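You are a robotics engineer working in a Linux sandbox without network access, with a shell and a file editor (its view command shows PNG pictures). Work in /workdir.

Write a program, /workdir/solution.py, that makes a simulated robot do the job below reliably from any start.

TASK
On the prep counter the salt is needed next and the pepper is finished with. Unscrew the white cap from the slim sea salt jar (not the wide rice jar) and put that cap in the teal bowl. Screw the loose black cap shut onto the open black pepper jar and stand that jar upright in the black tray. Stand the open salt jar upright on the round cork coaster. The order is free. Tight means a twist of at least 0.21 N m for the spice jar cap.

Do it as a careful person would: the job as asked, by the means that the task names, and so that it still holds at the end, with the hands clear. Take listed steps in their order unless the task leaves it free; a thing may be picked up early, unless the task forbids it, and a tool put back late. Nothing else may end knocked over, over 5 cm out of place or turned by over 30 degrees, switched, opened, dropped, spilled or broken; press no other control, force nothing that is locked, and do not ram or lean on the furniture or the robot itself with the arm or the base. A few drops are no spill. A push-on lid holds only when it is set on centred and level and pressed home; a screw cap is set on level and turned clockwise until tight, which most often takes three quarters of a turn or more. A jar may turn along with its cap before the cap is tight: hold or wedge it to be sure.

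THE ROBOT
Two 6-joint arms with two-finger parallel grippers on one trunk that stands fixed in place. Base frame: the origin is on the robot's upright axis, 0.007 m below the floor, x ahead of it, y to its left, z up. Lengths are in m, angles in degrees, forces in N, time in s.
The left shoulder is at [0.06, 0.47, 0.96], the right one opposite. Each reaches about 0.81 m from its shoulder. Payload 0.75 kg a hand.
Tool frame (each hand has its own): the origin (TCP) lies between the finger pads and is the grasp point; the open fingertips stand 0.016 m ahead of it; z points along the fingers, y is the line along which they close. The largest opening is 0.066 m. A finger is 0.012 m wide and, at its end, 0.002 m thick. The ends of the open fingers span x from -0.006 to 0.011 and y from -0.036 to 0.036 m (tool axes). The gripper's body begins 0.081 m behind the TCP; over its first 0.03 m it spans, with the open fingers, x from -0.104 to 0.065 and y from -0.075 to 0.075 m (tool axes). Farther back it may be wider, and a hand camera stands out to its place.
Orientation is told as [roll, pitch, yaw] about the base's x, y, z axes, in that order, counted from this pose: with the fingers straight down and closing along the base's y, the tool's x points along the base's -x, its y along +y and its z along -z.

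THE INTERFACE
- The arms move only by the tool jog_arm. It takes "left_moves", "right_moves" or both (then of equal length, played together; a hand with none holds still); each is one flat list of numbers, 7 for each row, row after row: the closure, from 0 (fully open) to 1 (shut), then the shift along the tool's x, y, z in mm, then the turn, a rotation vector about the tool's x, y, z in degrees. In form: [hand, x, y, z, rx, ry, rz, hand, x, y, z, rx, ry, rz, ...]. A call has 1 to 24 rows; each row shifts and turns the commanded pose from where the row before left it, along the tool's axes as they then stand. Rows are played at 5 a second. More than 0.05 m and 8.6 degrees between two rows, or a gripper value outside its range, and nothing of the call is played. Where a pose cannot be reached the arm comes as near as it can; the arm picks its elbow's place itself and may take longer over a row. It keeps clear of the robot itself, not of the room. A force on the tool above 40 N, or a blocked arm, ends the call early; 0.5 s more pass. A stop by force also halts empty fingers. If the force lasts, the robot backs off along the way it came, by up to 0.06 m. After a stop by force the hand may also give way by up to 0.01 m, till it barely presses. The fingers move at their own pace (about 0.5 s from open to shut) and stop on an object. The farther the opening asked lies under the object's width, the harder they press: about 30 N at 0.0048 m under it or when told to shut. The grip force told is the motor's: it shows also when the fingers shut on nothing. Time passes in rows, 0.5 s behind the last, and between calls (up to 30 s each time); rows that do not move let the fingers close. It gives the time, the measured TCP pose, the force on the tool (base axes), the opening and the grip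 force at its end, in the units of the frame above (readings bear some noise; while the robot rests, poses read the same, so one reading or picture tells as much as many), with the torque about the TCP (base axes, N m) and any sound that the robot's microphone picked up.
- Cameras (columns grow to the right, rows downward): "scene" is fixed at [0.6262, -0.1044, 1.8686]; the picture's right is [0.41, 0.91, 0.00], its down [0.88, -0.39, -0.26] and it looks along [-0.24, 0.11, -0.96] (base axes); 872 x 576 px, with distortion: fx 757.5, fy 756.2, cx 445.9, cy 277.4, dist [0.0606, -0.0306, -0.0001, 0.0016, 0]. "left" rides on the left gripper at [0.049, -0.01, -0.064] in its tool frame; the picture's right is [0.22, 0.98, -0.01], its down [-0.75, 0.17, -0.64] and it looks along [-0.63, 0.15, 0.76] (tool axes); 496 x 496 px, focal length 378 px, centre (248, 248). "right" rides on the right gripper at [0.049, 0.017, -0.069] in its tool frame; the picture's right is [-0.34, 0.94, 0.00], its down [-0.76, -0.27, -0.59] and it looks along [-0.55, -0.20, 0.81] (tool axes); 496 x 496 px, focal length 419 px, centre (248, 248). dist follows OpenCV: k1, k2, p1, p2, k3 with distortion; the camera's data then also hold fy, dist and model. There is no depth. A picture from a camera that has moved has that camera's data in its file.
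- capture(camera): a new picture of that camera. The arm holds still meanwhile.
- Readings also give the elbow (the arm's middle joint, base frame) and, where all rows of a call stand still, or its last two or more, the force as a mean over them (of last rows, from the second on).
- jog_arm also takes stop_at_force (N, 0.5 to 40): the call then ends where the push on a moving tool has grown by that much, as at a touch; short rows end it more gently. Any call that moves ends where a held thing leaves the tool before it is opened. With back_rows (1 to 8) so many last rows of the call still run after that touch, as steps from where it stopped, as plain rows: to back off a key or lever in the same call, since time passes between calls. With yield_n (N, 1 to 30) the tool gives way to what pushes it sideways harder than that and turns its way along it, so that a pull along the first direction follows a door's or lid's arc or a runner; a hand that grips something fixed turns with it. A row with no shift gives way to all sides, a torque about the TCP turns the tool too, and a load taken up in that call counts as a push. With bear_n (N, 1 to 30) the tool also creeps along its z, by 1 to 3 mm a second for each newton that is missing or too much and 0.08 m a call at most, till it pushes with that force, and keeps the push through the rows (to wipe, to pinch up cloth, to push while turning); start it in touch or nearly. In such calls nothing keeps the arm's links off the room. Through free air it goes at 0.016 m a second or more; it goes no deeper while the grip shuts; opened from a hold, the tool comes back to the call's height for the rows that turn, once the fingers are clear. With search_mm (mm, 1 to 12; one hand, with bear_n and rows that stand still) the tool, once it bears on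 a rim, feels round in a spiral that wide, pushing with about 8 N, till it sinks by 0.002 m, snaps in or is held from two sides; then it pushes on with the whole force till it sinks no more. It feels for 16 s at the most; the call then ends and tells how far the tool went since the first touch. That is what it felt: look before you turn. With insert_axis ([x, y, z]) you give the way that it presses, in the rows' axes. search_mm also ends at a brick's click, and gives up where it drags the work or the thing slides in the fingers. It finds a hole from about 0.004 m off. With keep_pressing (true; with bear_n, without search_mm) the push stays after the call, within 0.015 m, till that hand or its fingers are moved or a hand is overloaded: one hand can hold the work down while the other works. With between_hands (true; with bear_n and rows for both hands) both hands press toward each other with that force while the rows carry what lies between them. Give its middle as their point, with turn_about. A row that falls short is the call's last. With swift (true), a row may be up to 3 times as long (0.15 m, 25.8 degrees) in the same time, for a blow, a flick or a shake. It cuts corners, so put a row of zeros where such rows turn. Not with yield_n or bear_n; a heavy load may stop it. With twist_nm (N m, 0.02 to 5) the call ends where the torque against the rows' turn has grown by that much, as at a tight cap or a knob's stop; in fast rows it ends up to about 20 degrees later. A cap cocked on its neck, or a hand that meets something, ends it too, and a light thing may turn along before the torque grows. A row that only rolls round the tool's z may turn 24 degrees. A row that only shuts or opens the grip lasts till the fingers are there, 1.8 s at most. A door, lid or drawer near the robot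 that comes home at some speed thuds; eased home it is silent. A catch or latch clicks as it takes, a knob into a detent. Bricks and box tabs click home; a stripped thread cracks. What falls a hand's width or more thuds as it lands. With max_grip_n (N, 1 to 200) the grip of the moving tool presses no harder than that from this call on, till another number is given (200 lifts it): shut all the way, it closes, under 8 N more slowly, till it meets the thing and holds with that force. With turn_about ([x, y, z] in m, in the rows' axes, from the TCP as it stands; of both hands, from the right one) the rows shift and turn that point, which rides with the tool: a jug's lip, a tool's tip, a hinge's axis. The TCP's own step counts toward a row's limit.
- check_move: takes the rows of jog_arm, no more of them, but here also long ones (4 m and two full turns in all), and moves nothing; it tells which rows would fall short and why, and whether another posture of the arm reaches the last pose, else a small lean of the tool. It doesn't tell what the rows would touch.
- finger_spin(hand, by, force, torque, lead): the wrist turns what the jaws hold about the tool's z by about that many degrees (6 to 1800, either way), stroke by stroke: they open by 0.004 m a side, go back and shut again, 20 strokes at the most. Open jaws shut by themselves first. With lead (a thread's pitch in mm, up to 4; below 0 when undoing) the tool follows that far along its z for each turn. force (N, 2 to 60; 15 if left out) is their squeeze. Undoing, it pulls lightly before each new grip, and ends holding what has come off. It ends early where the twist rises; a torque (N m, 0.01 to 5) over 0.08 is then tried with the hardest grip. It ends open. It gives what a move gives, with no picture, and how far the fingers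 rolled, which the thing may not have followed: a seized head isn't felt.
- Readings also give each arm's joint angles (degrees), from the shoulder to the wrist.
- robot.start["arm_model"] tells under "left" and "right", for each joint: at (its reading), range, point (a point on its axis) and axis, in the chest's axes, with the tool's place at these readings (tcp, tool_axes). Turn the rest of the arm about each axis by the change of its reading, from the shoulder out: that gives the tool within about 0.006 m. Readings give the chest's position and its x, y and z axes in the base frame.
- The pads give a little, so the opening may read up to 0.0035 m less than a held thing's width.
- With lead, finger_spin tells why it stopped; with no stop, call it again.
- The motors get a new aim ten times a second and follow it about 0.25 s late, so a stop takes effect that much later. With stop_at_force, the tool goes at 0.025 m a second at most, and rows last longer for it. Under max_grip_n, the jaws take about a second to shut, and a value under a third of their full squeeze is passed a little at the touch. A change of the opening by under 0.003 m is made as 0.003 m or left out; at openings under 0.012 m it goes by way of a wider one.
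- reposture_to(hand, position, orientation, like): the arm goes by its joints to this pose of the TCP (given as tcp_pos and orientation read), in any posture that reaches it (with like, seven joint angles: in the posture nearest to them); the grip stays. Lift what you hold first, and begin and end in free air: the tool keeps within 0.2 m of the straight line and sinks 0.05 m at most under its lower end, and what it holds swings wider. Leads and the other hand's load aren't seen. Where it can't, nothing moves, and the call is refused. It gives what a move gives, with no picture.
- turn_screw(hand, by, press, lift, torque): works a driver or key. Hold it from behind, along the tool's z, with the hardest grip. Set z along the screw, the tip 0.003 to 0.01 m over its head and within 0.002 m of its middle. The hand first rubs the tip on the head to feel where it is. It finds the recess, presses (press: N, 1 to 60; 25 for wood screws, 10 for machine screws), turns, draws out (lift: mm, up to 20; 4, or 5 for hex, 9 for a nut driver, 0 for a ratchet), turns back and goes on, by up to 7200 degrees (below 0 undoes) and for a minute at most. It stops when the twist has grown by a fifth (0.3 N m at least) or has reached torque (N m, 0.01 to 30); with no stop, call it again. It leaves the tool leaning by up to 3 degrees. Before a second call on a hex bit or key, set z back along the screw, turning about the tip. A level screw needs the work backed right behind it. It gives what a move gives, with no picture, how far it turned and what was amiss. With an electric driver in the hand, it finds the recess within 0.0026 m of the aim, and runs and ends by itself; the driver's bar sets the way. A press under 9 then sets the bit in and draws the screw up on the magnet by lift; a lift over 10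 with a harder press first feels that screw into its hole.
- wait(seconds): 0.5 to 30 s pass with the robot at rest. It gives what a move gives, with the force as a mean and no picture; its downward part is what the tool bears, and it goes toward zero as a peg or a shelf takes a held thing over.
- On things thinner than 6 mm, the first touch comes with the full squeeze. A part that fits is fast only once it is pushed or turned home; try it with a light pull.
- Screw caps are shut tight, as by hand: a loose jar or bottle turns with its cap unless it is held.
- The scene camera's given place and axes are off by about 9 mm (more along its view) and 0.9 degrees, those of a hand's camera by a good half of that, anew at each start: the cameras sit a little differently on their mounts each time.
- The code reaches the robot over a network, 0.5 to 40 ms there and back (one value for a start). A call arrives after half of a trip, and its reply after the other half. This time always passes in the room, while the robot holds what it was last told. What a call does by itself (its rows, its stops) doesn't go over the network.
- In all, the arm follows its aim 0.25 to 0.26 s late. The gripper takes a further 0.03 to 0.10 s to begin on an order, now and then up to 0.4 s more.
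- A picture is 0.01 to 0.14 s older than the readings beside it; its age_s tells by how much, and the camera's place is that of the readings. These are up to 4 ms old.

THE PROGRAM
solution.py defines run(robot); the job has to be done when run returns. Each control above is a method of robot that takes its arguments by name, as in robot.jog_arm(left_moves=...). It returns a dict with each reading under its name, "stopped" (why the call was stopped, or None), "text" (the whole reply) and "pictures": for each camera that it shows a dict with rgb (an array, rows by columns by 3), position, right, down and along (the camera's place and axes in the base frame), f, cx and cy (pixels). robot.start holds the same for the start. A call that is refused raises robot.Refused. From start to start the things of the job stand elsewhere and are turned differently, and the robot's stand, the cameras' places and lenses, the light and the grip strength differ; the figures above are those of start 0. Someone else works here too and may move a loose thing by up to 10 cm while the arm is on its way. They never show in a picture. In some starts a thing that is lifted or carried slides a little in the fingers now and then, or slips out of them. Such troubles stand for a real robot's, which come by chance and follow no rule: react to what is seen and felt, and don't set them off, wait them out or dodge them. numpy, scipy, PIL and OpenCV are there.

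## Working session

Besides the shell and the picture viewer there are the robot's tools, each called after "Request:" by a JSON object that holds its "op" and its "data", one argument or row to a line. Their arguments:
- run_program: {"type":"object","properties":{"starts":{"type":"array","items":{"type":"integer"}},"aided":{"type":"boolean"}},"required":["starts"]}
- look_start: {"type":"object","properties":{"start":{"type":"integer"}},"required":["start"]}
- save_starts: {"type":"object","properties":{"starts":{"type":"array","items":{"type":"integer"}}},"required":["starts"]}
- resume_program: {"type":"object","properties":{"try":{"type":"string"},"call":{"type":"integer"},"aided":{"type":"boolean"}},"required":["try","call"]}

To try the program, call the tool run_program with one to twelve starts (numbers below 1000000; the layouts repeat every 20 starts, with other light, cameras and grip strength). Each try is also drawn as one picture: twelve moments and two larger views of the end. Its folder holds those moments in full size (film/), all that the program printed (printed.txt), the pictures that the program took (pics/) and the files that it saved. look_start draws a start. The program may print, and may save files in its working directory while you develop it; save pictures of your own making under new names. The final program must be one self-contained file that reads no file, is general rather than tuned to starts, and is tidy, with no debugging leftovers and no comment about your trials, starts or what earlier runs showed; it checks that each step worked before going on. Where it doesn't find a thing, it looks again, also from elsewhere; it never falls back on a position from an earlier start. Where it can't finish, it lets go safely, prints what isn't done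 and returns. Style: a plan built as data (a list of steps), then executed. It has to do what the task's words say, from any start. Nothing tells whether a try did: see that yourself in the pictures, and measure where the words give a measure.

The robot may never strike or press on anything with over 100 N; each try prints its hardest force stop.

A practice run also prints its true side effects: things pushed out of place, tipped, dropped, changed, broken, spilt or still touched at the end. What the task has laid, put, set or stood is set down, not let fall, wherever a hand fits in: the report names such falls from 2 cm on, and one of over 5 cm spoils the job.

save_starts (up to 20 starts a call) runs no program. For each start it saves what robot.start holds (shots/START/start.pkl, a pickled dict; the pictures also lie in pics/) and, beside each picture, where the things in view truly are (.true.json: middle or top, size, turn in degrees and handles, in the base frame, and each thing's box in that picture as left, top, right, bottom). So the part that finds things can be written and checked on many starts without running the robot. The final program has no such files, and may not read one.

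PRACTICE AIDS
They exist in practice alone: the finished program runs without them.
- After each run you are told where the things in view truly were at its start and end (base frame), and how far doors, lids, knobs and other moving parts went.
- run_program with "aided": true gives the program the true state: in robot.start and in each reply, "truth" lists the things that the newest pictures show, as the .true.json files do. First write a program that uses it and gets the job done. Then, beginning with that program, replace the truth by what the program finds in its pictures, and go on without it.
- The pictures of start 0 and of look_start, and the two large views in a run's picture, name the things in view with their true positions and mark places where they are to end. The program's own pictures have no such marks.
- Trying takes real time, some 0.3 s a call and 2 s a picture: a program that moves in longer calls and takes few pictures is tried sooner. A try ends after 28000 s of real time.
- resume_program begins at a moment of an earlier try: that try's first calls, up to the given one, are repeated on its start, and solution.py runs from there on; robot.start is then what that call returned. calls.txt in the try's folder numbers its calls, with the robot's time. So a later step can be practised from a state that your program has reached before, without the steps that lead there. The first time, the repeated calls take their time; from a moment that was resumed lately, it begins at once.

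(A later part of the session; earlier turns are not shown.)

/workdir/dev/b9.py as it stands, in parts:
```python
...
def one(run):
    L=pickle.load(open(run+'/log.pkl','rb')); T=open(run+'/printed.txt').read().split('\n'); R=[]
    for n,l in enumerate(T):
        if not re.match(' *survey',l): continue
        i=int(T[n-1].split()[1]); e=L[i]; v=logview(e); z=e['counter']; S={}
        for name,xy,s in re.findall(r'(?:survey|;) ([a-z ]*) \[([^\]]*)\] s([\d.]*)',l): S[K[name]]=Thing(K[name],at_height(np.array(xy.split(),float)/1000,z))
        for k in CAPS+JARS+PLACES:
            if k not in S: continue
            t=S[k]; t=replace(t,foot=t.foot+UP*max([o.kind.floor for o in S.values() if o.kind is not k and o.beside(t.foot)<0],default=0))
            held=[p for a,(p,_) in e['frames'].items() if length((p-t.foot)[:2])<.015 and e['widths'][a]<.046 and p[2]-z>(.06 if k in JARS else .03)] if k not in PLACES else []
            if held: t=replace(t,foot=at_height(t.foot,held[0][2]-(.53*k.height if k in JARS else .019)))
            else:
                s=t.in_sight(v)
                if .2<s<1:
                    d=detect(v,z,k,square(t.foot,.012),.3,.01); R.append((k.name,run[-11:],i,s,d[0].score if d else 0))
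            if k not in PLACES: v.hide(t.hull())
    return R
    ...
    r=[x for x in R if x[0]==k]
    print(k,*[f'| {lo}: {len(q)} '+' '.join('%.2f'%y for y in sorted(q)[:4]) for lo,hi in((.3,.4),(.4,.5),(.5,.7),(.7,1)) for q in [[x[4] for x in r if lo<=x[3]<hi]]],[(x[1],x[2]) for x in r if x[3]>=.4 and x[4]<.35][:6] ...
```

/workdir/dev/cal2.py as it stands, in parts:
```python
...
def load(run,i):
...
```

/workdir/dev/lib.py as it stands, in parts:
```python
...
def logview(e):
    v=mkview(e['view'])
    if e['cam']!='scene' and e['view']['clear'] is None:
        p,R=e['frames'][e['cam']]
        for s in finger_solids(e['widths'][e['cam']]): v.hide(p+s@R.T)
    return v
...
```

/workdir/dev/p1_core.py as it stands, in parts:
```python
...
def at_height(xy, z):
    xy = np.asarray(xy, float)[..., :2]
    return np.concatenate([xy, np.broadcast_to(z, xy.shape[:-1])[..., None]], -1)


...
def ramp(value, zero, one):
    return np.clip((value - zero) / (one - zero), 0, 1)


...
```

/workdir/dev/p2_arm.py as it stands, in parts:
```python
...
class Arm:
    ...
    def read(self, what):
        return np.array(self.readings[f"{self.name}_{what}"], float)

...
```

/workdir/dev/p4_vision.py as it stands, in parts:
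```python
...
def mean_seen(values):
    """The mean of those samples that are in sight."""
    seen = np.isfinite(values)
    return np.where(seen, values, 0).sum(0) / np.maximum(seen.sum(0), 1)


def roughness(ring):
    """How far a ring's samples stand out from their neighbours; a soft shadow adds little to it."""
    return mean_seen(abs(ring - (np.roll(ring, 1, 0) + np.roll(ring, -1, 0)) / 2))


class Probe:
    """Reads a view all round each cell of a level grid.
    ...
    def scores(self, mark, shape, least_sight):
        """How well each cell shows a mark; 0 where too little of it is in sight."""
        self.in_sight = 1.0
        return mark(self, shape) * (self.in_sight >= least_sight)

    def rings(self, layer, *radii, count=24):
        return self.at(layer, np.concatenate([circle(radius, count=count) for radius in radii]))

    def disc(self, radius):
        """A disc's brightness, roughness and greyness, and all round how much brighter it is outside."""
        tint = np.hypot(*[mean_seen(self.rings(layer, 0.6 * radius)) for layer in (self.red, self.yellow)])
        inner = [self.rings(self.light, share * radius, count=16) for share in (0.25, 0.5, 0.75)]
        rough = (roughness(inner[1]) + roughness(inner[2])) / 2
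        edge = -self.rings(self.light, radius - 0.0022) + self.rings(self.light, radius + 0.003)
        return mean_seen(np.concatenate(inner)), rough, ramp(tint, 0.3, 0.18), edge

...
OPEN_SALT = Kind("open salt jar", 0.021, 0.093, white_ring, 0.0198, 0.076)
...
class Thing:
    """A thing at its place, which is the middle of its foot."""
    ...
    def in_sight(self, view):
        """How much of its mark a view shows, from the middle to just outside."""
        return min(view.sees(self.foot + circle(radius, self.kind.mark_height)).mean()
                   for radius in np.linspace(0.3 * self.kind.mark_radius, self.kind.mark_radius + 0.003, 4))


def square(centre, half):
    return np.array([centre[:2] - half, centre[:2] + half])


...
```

View /workdir/view/g.png

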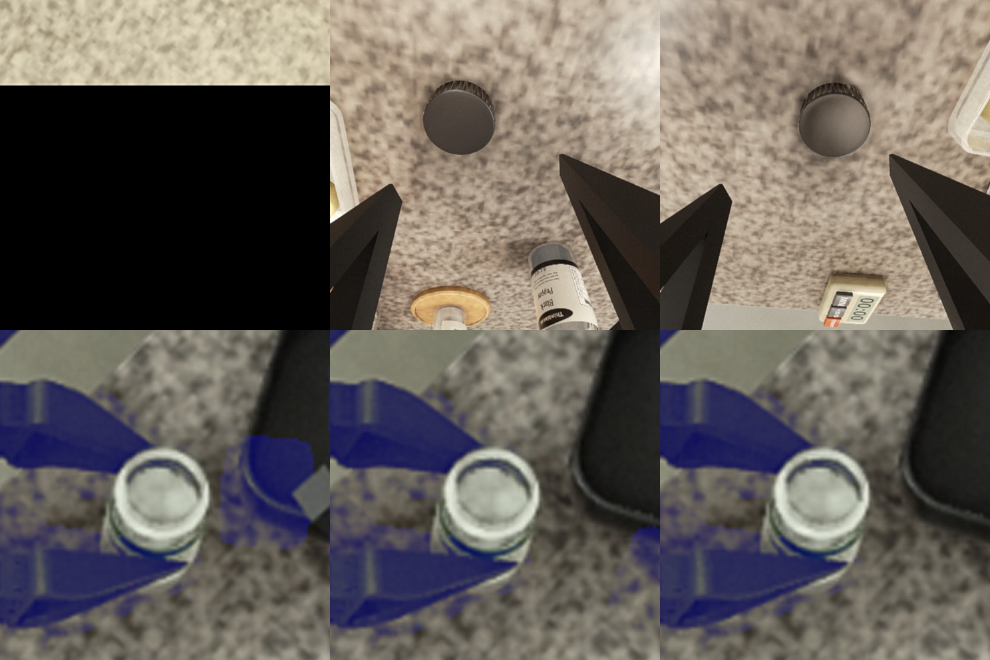

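```bash
cd /workdir && cat > dev/lows.py <<'EOF'
import sys,re,collections
D=collections.defaultdict(list)
for r in sys.argv[1:]:
    T=open(r+'/printed.txt').read().split('\n'); M={}
    for n,l in enumerate(T):
        if re.match(' *survey',l):
            for name,s in re.findall(r'(?:survey|;) ([a-z ]*) \[[^\]]*\] s([\d.]*)',l):
                if float(s)>0: M[name]=min(M.get(name,(9,)),(float(s),r[-11:].replace('_start','/'),T[n-1].split()[1]))
    for k,v in M.items(): D[k].append(v)
for k,v in D.items(): print(k,*['%.2f %s v%s;'%x for x in sorted(v)[:8]])
EOF
python dev/lows.py runs/02[789]_*; grep -o 'open salt jar \[[^;]*' runs/029_start56/printed.txt | cut -c14-34 | uniq -c | head -30 | tr '\n' ' '
```

```text
black cap 0.36 027/20 v45; 0.38 027/31 v42; 0.38 028/45 v33; 0.39 029/54 v49; 0.46 029/48 v85; 0.48 028/42 v22; 0.51 028/32 v72; 0.54 029/56 v9;
salt jar 0.52 028/43 v32; 0.66 028/20 v21; 0.68 029/51 v22; 0.71 029/54 v2; 0.86 027/33 v3; 0.86 027/36 v15; 0.87 027/37 v2; 0.87 027/38 v15;
pepper jar 0.38 028/47 v68; 0.38 029/52 v66; 0.39 028/40 v79; 0.39 028/44 v66; 0.41 027/34 v51; 0.44 029/49 v119; 0.44 029/54 v62; 0.44 029/56 v134;
coaster 0.37 029/52 v96; 0.40 028/47 v64; 0.41 028/32 v97; 0.42 028/27 v72; 0.43 027/32 v40; 0.45 028/45 v45; 0.50 028/44 v53; 0.52 028/46 v63;
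bowl 0.75 027/32 v16; 0.83 028/45 v21; 0.94 028/48 v45; 0.94 029/49 v55; 0.95 027/38 v19; 0.95 028/27 v27; 0.96 027/27 v106; 0.96 028/47 v121;
tray 0.37 027/22 v7; 0.37 027/27 v9; 0.38 029/51 v7; 0.39 029/49 v28; 0.48 028/20 v2; 0.50 028/48 v77; 0.54 029/41 v31; 0.55 027/20 v2;
open salt jar 0.36 029/56 v35; 0.38 028/20 v30; 0.39 029/53 v11; 0.48 029/54 v31; 0.56 027/36 v57; 0.62 029/48 v95; 0.62 029/52 v87; 0.67 028/47 v108;
white cap 0.78 029/56 v71; 0.82 028/27 v40; 0.96 027/36 v109; 0.97 028/43 v108; 0.98 027/37 v21; 0.98 029/54 v105; 0.99 027/20 v47; 0.99 028/45 v43;
shut pepper jar 0.41 029/49 v122; 0.42 029/55 v159; 0.44 029/41 v168; 0.52 027/33 v51; 0.52 028/41 v117; 0.55 027/37 v79; 0.59 028/46 v147; 0.62 027/31 v76;
      1  [330.  92.] s1.00 e[       2  [330.  92.] s0.36 e[       3  [330.  92.] s0.00 e[       2  [328.  92.] s0.97 e[       1  [328.  92.] s0.96 e[       1  [0.328 0.092 0.899]       1  [328.  92.] s0.96 e[       1  [333.  74.] s0.96 e[       1  [339.  50.] s0.96 e[       1  [340.  25.] s0.96 e[       1  [349.   5.] s0.96 e[       1  [352. -16.] s0.96 e[       1  [359. -35.] s0.96 e[       1  [364. -58.] s0.96 e[       1  [369. -80.] s0.96 e[       1  [369. -76.] s0.89 e[       1  [369. -77.] s0.89 e[       1  [369. -77.] s0.86 e[       1  [369. -76.] s0.89 e[       1  [369. -76.] s0.90 e[       1  [369. -76.] s0.83 e[       1  [369. -76.] s0.88 e[       3  [369. -76.] s1.00 e[       1  [369. -77.] s0.87 e[       3  [369. -77.] s0.85 e[       1  [369. -77.] s0.87 e[       2  [369. -77.] s0.86 e[       2  [369. -77.] s0.85 e[       3  [369. -77.] s0.86 e[       1  [369. -77.] s0.83 e[ 
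```

```bash
cd /workdir && python - <<'EOF'
exec(open('/workdir/dev/lib.py').read())
for run,ids,xy in (('029_start56',(35,36,37,42),(.329,.092)),('028_start20',(30,),(.392,.135)),('029_start53',(11,),(.352,.092))):
  L=pickle.load(open(f'runs/{run}/log.pkl','rb'))
  for i in ids:
    e=L[i]
    if e['cam']!='scene': continue
    v=logview(e); z=e['counter']; t=Thing(OPEN_SALT,at_height(xy,z)); print(run,i,'sight',t.in_sight(v),[(x['centre'],x['tilt']) for x in e['truth'] if x['name']=='spice jar'][:1],z)
    for h,r in((.076,.0198),(.076,.019),(.076,.0206)):
        p=Probe(v,z,h,square(t.foot,.012),.0015,.03); s=p.scores(white_ring,r,.3); b=np.unravel_index(s.argmax(),s.shape)
        ring=p.rings(p.light,r-.0018); groove=np.fmin(*[p.rings(p.light,r-i) for i in(.005,.0065)])-ring; *_,grey,edge=p.disc(r)
        print('  ',r,s.max().round(2),p.cells[b]*1000,np.array([mean_seen(ramp(ring,-.3,0))[b],ramp(roughness(ring),.12,.06)[b],grey[b],mean_seen(ramp(edge,-.02,-.15))[b],mean_seen(ramp(groove,-.02,-.12))[b]]))
EOF
```

```text
029_start56 35 sight 0.3958333333333333 [([0.329, 0.092, 0.946], 0)] 0.8988733968777999
   0.0198 0.9 [329.  92.] [0.98 1.   1.   1.   0.92]
   0.019 1.0 [329.  92.] [1. 1. 1. 1. 1.]
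   0.0206 0.68 [327.5  90.5] [0.94 1.   1.   1.   0.72]
029_start56 36 sight 0.3958333333333333 [([0.329, 0.092, 0.946], 0)] 0.8988733968777999
   0.0198 0.93 [329.  92.] [0.99 1.   1.   1.   0.94]
   0.019 1.0 [329.  92.] [1. 1. 1. 1. 1.]
   0.0206 0.69 [327.5  90.5] [0.92 1.   1.   1.   0.75]
029_start56 37 sight 0.3958333333333333 [([0.329, 0.092, 0.946], 0)] 0.8988733968777999
   0.0198 0.94 [329.  92.] [0.99 1.   1.   1.   0.95]
   0.019 1.0 [329.  92.] [1. 1. 1. 1. 1.]
   0.0206 0.69 [327.5  90.5] [0.91 1.   1.   1.   0.75]
029_start56 42 sight 1.0 [([0.329, 0.092, 0.946], 0)] 0.8988733968777999
   0.0198 0.94 [329.  92.] [1.   1.   1.   1.   0.94]
   0.019 0.91 [329.  92.] [0.98 1.   1.   0.96 0.98]
   0.0206 0.83 [327.5  92. ] [0.99 0.91 1.   0.99 0.93]
028_start20 30 sight 0.3125 [([0.392, 0.134, 0.953], 0)] 0.9054037449762113
   0.0198 0.29 [392. 132.] [0.61 1.   1.   1.   0.47]
   0.019 1.0 [393.5 135. ] [1. 1. 1. 1. 1.]
   0.0206 0.13 [390.5 129. ] [0.57 0.8  1.   0.73 0.38]
029_start53 11 sight 0.0 [([0.351, 0.09, 0.956], 0)] 0.9078468076211699
   0.0198 0.37 [358.  80.] [0.95 0.95 1.   0.58 0.7 ]
   0.019 0.41 [359.5  81.5] [0.96 1.   1.   0.67 0.63]
   0.0206 0.22 [358.  80.] [0.93 0.58 1.   0.66 0.62]
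```

```bash
cd /workdir && sed -i 's/if .2<s<1:/if .2<s:/; s/((.3,.4),(.4,.5),(.5,.7),(.7,1))/((.4,.6),(.6,.9),(.9,1.1))/; s/x\[3\]>=.4 and x\[4\]<.35/x[3]>=.9 and x[4]<.66/' dev/b9.py && time python dev/b9.py runs/029_start{41,48,51,52,54} runs/028_* runs/027_start{20,22,31,33,34,35,36,38,39} runs/026_*
```

```text
white cap | 0.4: 1 0.35 | 0.6: 2 0.86 1.00 | 0.9: 1711 0.88 0.89 0.96 0.96 []
black cap | 0.4: 30 0.64 0.81 0.86 0.88 | 0.6: 65 0.36 0.65 0.73 0.78 | 0.9: 1064 0.18 0.18 0.69 0.70 [('027_start31', 39), ('027_start31', 40)]
salt jar | 0.4: 5 0.90 0.94 1.00 1.00 | 0.6: 26 0.61 0.68 0.74 0.75 | 0.9: 106 0.96 0.97 0.97 0.97 []
open salt jar | 0.4: 39 0.56 0.66 0.67 0.72 | 0.6: 39 0.45 0.55 0.73 0.75 | 0.9: 1381 0.47 0.48 0.50 0.52 [('029_start48', 95), ('029_start52', 87), ('029_start52', 98), ('026_start21', 19), ('026_start21', 20), ('026_start21', 21)]
shut pepper jar | 0.4: 5 0.85 0.87 0.96 1.00 | 0.6: 27 0.65 0.67 0.69 0.70 | 0.9: 112 0.46 0.48 0.50 0.54 [('029_start41', 132), ('029_start41', 167), ('029_start41', 168), ('029_start41', 184), ('028_start27', 144), ('028_start41', 117)]
pepper jar | 0.4: 59 0.60 0.61 0.61 0.69 | 0.6: 53 0.86 0.87 0.89 0.90 | 0.9: 1204 0.76 0.77 0.78 0.78 []
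coaster | 0.4: 14 0.78 0.82 0.87 0.93 | 0.6: 52 0.85 0.88 0.88 0.90 | 0.9: 797 0.78 0.79 0.80 0.80 []
bowl | 0.4: 783 0.93 0.93 0.93 0.93 | 0.6: 37 0.90 0.95 0.95 0.96 | 0.9: 467 0.91 0.93 0.93 0.93 []
tray | 0.4: 75 0.81 0.83 0.85 0.86 | 0.6: 195 0.74 0.75 0.79 0.80 | 0.9: 1679 0.75 0.75 0.76 0.76 []
real	0m55.740s
user	1m36.422s
sys	0m4.266s
```

```bash
cd /workdir && wc -l dev/p*.py && cat dev/p5_room.py
```

```text
    1 dev/p0_trace.py
  167 dev/p1_core.py
  355 dev/p2_arm.py
  163 dev/p3_calib.py
  320 dev/p4_vision.py
  376 dev/p5_room.py
  358 dev/p6_job.py
   19 dev/pairs.py
 1759 total
# ---------------------------------------------------------------- the room

class Room:
    """The counter and the things on it, as the cameras have last shown them."""
    AREA = np.array([[0.22, -0.56], [0.84, 0.5]])
    CELL = 0.002
    LOOKOUTS = [(0.3, 0.2, 1.2, 90), (0.38, 0.12, 1.17, 75), (0.26, 0.4, 1.2, 95), (0.42, 0.32, 1.18, 85)]

    def __init__(self, robot, arms):
        self.robot, self.arms = robot, arms
        self.counter, self.scene_frame, self.edge, self.view = COUNTER_GUESS, None, None, None
        self.things = dict.fromkeys([BLACK_CAP, SALT, PEPPER, *PLACES])
        self.bystanders, self.bare = [], None
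        self.wary = True        # whether a thing counts as gone when a part view does not show it

    def capture(self, camera):
        return View(self.robot.capture(camera=camera)["pictures"][camera])

    def calibrate(self):
        calibration = Calibration(self.capture("scene"), self.arms)
        for arm in self.arms:
            for x, y, z, dip, roll, skew in calibration.STATIONS:
                arm.swing(Pose(np.array([x, -arm.side * y, z]), dip, arm.side * roll, arm.side * skew))
                calibration.add(arm, self.capture(arm.name))
            arm.swing(arm.home)
        calibration.solve()
        self.counter, self.scene_frame = calibration.counter, calibration.scene_frame
        self.edge = front_edge(self.scene_view(), self.counter)

    def scene_view(self):
        if self.scene_frame is None:
            raise Impossible("the cameras are not calibrated")
        view = self.capture("scene")
        view.position, view.axes = self.scene_frame
        for arm in self.arms:
            for solid in arm.solids():
                view.hide(solid)
        return view

    def hand_view(self, arm):
        view = self.capture(arm.name)
        view.position, view.axes = arm.camera_frame((view.position, view.axes), arm.joints())
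        for finger in arm.solids()[:2]:
            view.hide(finger)
        return view

    def knows(self, kind):
        return self.things.get(kind) is not None and self.things[kind].score > 0

    def others(self, *kinds):
        return [thing for thing in self.things.values() if thing and thing.kind not in kinds] + self.bystanders

    def change(self, kind, new_kind):
        self.things[new_kind] = replace(self.things.pop(kind), kind=new_kind)

    def margin(self, points):
        """How far points lie behind the counter's front edge."""
        return points[..., 0] - self.edge[0] - self.edge[1] * points[..., 1]

    def over_edge(self, load):
        """Whether a load would come down on the edge of something, or beside the counter."""
        below = [other for other in self.others(load.kind) if other.top < load.foot[2] + 0.005]
        spaces = [abs(other.beside(load.foot)) if other.kind in (COASTER, TRAY) else other.beside(load.foot)
                  for other in below]
        return min([self.margin(load.foot), *spaces]) < load.kind.radius + 0.006

    def floor_under(self, thing):
        """How high above the counter a thing comes to stand."""
        return max((other.kind.floor for other in self.others(thing.kind) if other.beside(thing.foot) < 0), default=0)

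    def search(self, view, kind, area, in_sight, least):
        """The likeliest thing of a kind in an area, stood on what lies under it; or None."""
        for thing in detect(view, self.counter, kind, area, in_sight, least):
            if self.margin(thing.foot) > 0:
                ray = view.position - thing.foot - kind.mark_height * UP
                return replace(thing, foot=thing.foot + self.floor_under(thing) * ray / ray[2])
        return None

    def locate(self, view, kind):
        """A thing as a view shows it: unchanged if it is hidden, and with a score of 0 if it is gone."""
        known = self.things[kind]
        if known is None:
            return self.search(view, kind, self.AREA, kind.least_sight, 0.6)
        near = self.search(view, kind, square(known.foot, 0.012), 0.3, 0.35)
        score, sight = near.score if near else 0, known.in_sight(view)
        if score < 0.75:
            area = square(known.foot, 0.12) if known.score else self.AREA
            elsewhere = self.search(view, kind, area, kind.least_sight, max(score + 0.2, 0.72))
            if elsewhere:
                return elsewhere
        if near:
            return near if sight > 0.9 else replace(known, score=score)
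        return known if sight < (0.4 if self.wary else 0.9) else replace(known, score=0)

    def survey(self):
        """Look at everything through the scene camera. Returns the things that have been moved or are gone."""
        self.view = self.scene_view()
        carried = {arm.load.kind: arm.carried() for arm in self.arms if arm.load}
        moved = []
        for kind in CAPS + JARS + PLACES:
            if kind in carried:
                self.things[kind] = carried[kind]
            elif kind in self.things:
                before, self.things[kind] = self.things[kind], self.locate(self.view, kind)
                if before and (length(self.things[kind].foot - before.foot) > 0.004 + 0.15 * kind.radius
                               or before.score and not self.knows(kind)):
                    moved.append(kind)
            if self.things.get(kind) and kind not in PLACES:
                self.view.hide(self.things[kind].hull())
        return moved

    def watch(self, *kinds):
        """Make sure that nothing has been moved, and that these things are still there."""
        changed = self.survey() + [kind for kind in kinds if not self.knows(kind)]
        if changed:
            raise Setback(f"the {changed[0].name} is not where it was")

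    def take_stock(self):
        """A survey that also notes where the counter is bare, and the tall jars which are no part of the job."""
        self.survey()
        bare = np.nan_to_num(speckledness(self.view, self.counter, self.AREA, self.CELL), nan=0.6)
        self.bystanders, self.bare = [], ndimage.uniform_filter(bare, 25)
        self.bystanders = [thing for kind in BYSTANDERS
                           for thing in detect(self.view, self.counter, kind, self.AREA, kind.least_sight, 0.55)
                           if self.margin(thing.foot) > 0.04 and self.bareness(thing.foot[None]) < 0.8
                           and all(other.beside(thing.foot) > 0.7 * kind.radius for other in self.others())]

    def find(self, *kinds):
        """Look for those of these things whose places are not known, with the hands' cameras too."""
        for kind in kinds:
            if kind not in self.things:
                raise Impossible(f"there is no {kind.name}")
            if not self.knows(kind):
                self.survey()
            for arm in self.arms:
                self.look_round(arm, kind)
            if not self.knows(kind):
                raise Impossible(f"the {kind.name} is nowhere to be seen")

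    def look_round(self, arm, kind):
        for x, y, z, dip in self.LOOKOUTS:
            if not self.knows(kind):
                arm.swing(Pose(np.array([x, -arm.side * y, z]), dip))
                view = self.hand_view(arm)
                self.things[kind] = self.search(view, kind, square(view.position, 0.33), 0.8, 0.65) or self.things[kind]
        if arm.goal is not arm.home:
            arm.swing(arm.home)

    def bareness(self, spots):
        """From 0 to 1, how much the surroundings of each spot look like bare counter."""
        return sample(self.bare, (spots[..., 1::-1] - self.AREA[0, ::-1]) / self.CELL)

    def clutter(self, spots):
        """From 0 to 1, how likely a load at each spot is to meet something that is not known."""
        points = spots[:, None] + circle(0.035, count=8)
        unknown = np.min([other.beside(points) for other in self.others()], axis=0) > 0.02
        return (ramp(self.bareness(points), 0.45, 0.1) * unknown).max(1)


# ---------------------------------------------------------------- planning

# Ways to grip a thing: dip, roll, skew.
JAR_GRIPS = [(dip, 0, skew) for dip in (45, 55, 36, 30, 66, LEAST_DIP) for skew in (0, -20, 20, -40, 40)]
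HOLDING_GRIPS = [(HOLDING_DIP, 0, skew) for skew in (-20, 20, -35, 35)]
UPRIGHT_GRIPS = [(90, roll, 0) for roll in (90, -90, 60, -60, 120, -120, 30, -30, 0, 155, -155)]
CAP_GRIPS = UPRIGHT_GRIPS + [(dip, 0, skew) for dip in (70, 60, 50) for skew in (0, -30, 30)]
BOWL_OPENING = 0.046


@dataclass(frozen=True)
class Option:
    """One way to do something. The cost grows as the arm stretches and as the hand comes near other things."""
    cost: float = np.inf
    arm: Arm = None
    pose: Pose = None

    def __bool__(self):
        return bool(self.cost < np.inf)

    def required(self, purpose):
        if not self:
            raise Setback(f"no hand can {purpose}")
        return self


def cheapest(options):
    return min([Option(), *options], key=lambda option: option.cost)


def grip_pose(arm, thing, dip, roll, skew):
    """Where the hand is when it grips a standing thing."""
    if thing.kind in CAPS:
        return Pose(thing.foot + (0.019 if dip == 90 else 0.021) * UP, dip, roll, skew)
    lens = arm.true_mount(arm.mount_error)[0]
    lowest = np.dot([lens[0] + 0.018, lens[2] - 0.017], cos_sin(dip)) + 0.006     # keeps the camera off the counter
    if dip > HOLDING_DIP:
        return Pose(thing.foot + max(0.53 * thing.kind.height, lowest + 0.008) * UP, dip, roll, skew)
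    short = -0.004 * np.array(cos_sin(arm.bearing(thing.foot) + skew))
    return Pose(thing.foot + at_height(short, lowest), dip, roll, skew)


def turning_pose(turner, jar, holder, hold):
    """Where a hand is in mid stroke on a jar's cap, turned so that it fits beside the holding hand."""
    height = 0.101 if jar.kind is SALT else 0.109
    return Pose(jar.foot + height * UP, 90, turner.bearing(jar.foot) - holder.bearing(hold.position) - hold.skew)


def holding_hand(hold, counter):
    """Stand-ins for the hand that holds a jar, for the other hand to keep clear of."""
    back = -at_height(cos_sin(hold.arm.bearing(hold.pose.position) + hold.pose.skew), 0)
    return [Thing(Kind("hand", radius, height, None, 0, 0), at_height(hold.pose.position + distance * back, counter))
            for distance, radius, height in ((0.08, 0.08, 0.11), (0.125, 0.045, 0.2), (0.2, 0.05, 0.16),
                                             (0.29, 0.05, 0.2))]


def strain(arm, pose, others, opening=FULL_OPENING):
    """The cost of a pose among other things."""
    if not arm.reaches(pose):
        return np.inf
    skin = pose.position + arm.skin(opening) @ arm.axes_at(pose).T
    gap = min((other.gap(skin).min() for other in others), default=1)
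    if gap < 0.003:
        return np.inf
    return ramp(arm.stretch(pose), 0.52, FULL_STRETCH) ** 2 + 2 * ramp(gap, 0.03, 0.003) ** 2


class Planner:
    """Chooses hands, grips, spots and routes."""
    HANDLING = 0.5          # the cost of picking a thing up at all
    CLEARANCE = 0.015       # under a load on its way

    def __init__(self, room):
        self.room, self.arms = room, room.arms

    @staticmethod
    def upright_pick(arm, cap, others):
        """The best grip that keeps a cap square to the tool's axis."""
        poses = [grip_pose(arm, cap, *grip) for grip in UPRIGHT_GRIPS]
        return cheapest(Option(strain(arm, pose, others, CAP_OPENING), arm, pose) for pose in poses)

    @lru_cache
    def into_bowl(self, arm, bowl):
        """How a hand gets a cap lowest into the bowl without touching the rim."""
        middle, others = bowl.foot, self.room.others(WHITE_CAP)
        outward = at_height(cos_sin(arm.bearing(middle)), 0)
        poses = [Pose(middle + shift * outward + height * UP, dip) for height in np.arange(0.035, 0.064, 0.002)
                 for shift in (-0.005, 0, -0.01, 0.005, -0.015, 0.01, -0.02) for dip in range(84, 29, -3)]
        return cheapest(Option(0.3 * strain(arm, pose, others, BOWL_OPENING)
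                               + 50 * (pose.position[2] - middle[2] - 0.035), arm, pose) for pose in poses)

    def transfer(self, thing, foot):
        """The best grip for carrying a thing to another foot."""
        others, options = self.room.others(thing.kind), []
        for arm in self.arms:
            for rank, grip in enumerate(CAP_GRIPS if thing.kind in CAPS else JAR_GRIPS):
                poses = [grip_pose(arm, each, *grip) for each in (thing, replace(thing, foot=foot))]
                if thing.kind in CAPS or all(arm.reaches(pose.raised(0.03)) for pose in poses):
                    cost = self.HANDLING + 0.007 * rank + sum(strain(arm, pose, others) for pose in poses)
                    options.append(Option(cost + 0.5 * length(foot - thing.foot), arm, poses[0]))
        return cheapest(options)

    def goal_foot(self, place):
        return self.room.things[place].foot + place.floor * UP

    def delivery(self, arm, place):
        """How an arm gets its load into or onto a place."""
        if place is BOWL:
            return self.into_bowl(arm, self.room.things[BOWL])
        pose = arm.placing(self.goal_foot(place))
        return Option(strain(arm, pose, self.room.others(arm.load.kind)), arm, pose)

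    def pick_for(self, thing, place):
        """The best grip for bringing a thing to a place in one go."""
        if place is not BOWL:
            return self.transfer(thing, self.goal_foot(place))
        others = self.room.others(thing.kind)
        return cheapest(Option(strain(arm, pose, others) + self.delivery(arm, BOWL).cost, arm, pose)
                        for arm in self.arms for pose in [grip_pose(arm, thing, *grip) for grip in CAP_GRIPS])

    def stopover(self, thing, place):
        """The thing where one hand can take it to a place from: as a rule, where it is."""
        if self.pick_for(thing, place).cost < 3.5:
            return thing
        return self.best_spot(thing, self.room.others(thing.kind), lambda spot: self.pick_for(spot, place).cost)

    def straight_down(self, arm, others):
        """Setting a load down right where it hangs."""
        load = arm.carried()
        pose = arm.placing(at_height(load.foot, self.room.counter + self.room.floor_under(load)))
        return Option() if self.room.over_edge(load) else Option(strain(arm, pose, others), arm, pose)

    def aside(self, arm, others):
        """Setting a load down on the nearest good spot."""
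        poses = [(cost, arm.placing(spot.foot)) for cost, spot in self.free_spots(arm.load.kind, others)]
        return cheapest(Option(cost + strain(arm, pose, others) + 5 * length(pose.position - arm.goal.position),
                               arm, pose) for cost, pose in poses)

    def teamwork(self, jar, others):
        """The best hold on a jar for the other hand to turn its cap."""
        options = []
        for holder, turner in (self.arms, self.arms[::-1]):
            bowl = self.room.things[BOWL] if jar.kind is SALT else None
            handover = min(self.into_bowl(turner, bowl).cost, 4) if bowl else 0
            for grip in HOLDING_GRIPS:
                hold = grip_pose(holder, jar, *grip)
                turning = turning_pose(turner, jar, holder, hold)
                cost = strain(turner, turning, others) + handover + 0.005 * abs(hold.skew)
                if cost < np.inf and 65 < abs(turning.roll) < 120:
                    options.append(Option(cost + strain(holder, hold, others), holder, hold))
        return cheapest(options)

    def free_spots(self, kind, others):
        """Places on the open counter for a thing, each with a cost for being near the edge or ill seen."""
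        spots = at_height(lattice(np.arange(0.3, 0.53, 0.015), np.arange(-0.45, 0.45, 0.015)), self.room.counter)
        space = np.min([other.beside(spots) for other in others], axis=0) - kind.radius
        shown = self.room.view.inside(self.room.view.project(spots + kind.height * UP), 30)
        spots = spots[(space > 0.012) & (self.room.margin(spots) > 0.035) & shown]
        costs = 0.6 * ramp(self.room.margin(spots), 0.09, 0.03) ** 2 + ramp(self.room.bareness(spots), 0.45, 0.1)
        return [(cost, Thing(kind, spot)) for cost, spot in zip(costs, spots)]

    def best_spot(self, thing, others, use):
        """The thing where `use` of it costs least, counting the way there. It may stay where it is."""
        on_counter = thing.foot[2] < self.room.counter + 0.002
        best, least = thing, use(thing) + (0 if on_counter else 1)
        spots = [(cost + use(spot), spot) for cost, spot in self.free_spots(thing.kind, others)]
        for cost, spot in sorted(spots, key=lambda each: each[0]):
            if cost + self.HANDLING + 0.5 * length(spot.foot - thing.foot) < least:
                cost += self.transfer(thing, spot.foot).cost
                if cost < least:
                    best, least = spot, cost
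        if least == np.inf:
            raise Impossible(f"there is no room to handle the {thing.kind.name}")
        return best

    @staticmethod
    def lifted(arm, pose, z):
        """A carrying pose at another height; a jar has to stay upright."""
        height = z - pose.position[2]
        return arm.above(pose, height) if arm.load.kind in CAPS else pose.raised(height)

    def clear_height(self, arm, pose, others):
        """How high the TCP has to be over a pose for hand and load to clear everything."""
        load = replace(arm.load, foot=arm.axes_at(pose) @ arm.load.foot).hull()
        z = self.room.counter + self.CLEARANCE - load[:, 2].min()
        for _ in range(2):
            high = self.lifted(arm, pose, z)
            points = high.position + np.r_[arm.skin(BOWL_OPENING) @ arm.axes_at(high).T, load]
            points[:, 2] -= self.CLEARANCE
            z += max((other.top - points[other.beside(points) < 0.012, 2]).max(initial=0) for other in others)
        return z

    def route(self, arm, target, others):
        """Level legs, each a first and a last pose, that carry a load low to above a target.

        A jar's legs are so short that it is not dragged over if it slides down during one.
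        """
        if length((target.position - arm.frame()[0])[:2]) < 0.005:
            return []
        way, stride = (target.position - arm.goal.position) * [1, 1, 0], 0.07 if arm.load.kind in CAPS else 0.022
        across = np.cross(UP, way) / max(length(way), 0.1)
        routes = []
        for bulge in (0, 0.03, -0.03, 0.06, -0.06, 0.1, -0.1, 0.15, -0.15):
            poses = [arm.goal.towards(target, share).shifted(bulge * np.sin(np.pi * share) * across)
                     for share in np.linspace(0, 1, int(np.hypot(length(way), np.pi * bulge) / stride) + 2)]
            clutter = self.room.clutter(np.array([pose.position for pose in poses])).sum() * stride
            legs, cost = [], 0.25 * abs(bulge) + 3 * clutter
            for first, last in zip(poses, poses[1:]):
                z = max(self.clear_height(arm, first.towards(last, share), others)
                        for share in np.linspace(0, 1, int(stride / 0.02) + 2))
                legs.append([self.lifted(arm, pose, z) for pose in (first, last)])
                cost += (not arm.reaches(legs[-1][1])) + 0.1 * ramp(self.room.margin(last.position), 0.04, 0)
            heights = [last.position[2] for _, last in legs]
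            routes.append((cost + np.mean(heights) + max(heights), legs))
        return min(routes, key=lambda each: each[0])[1]
```

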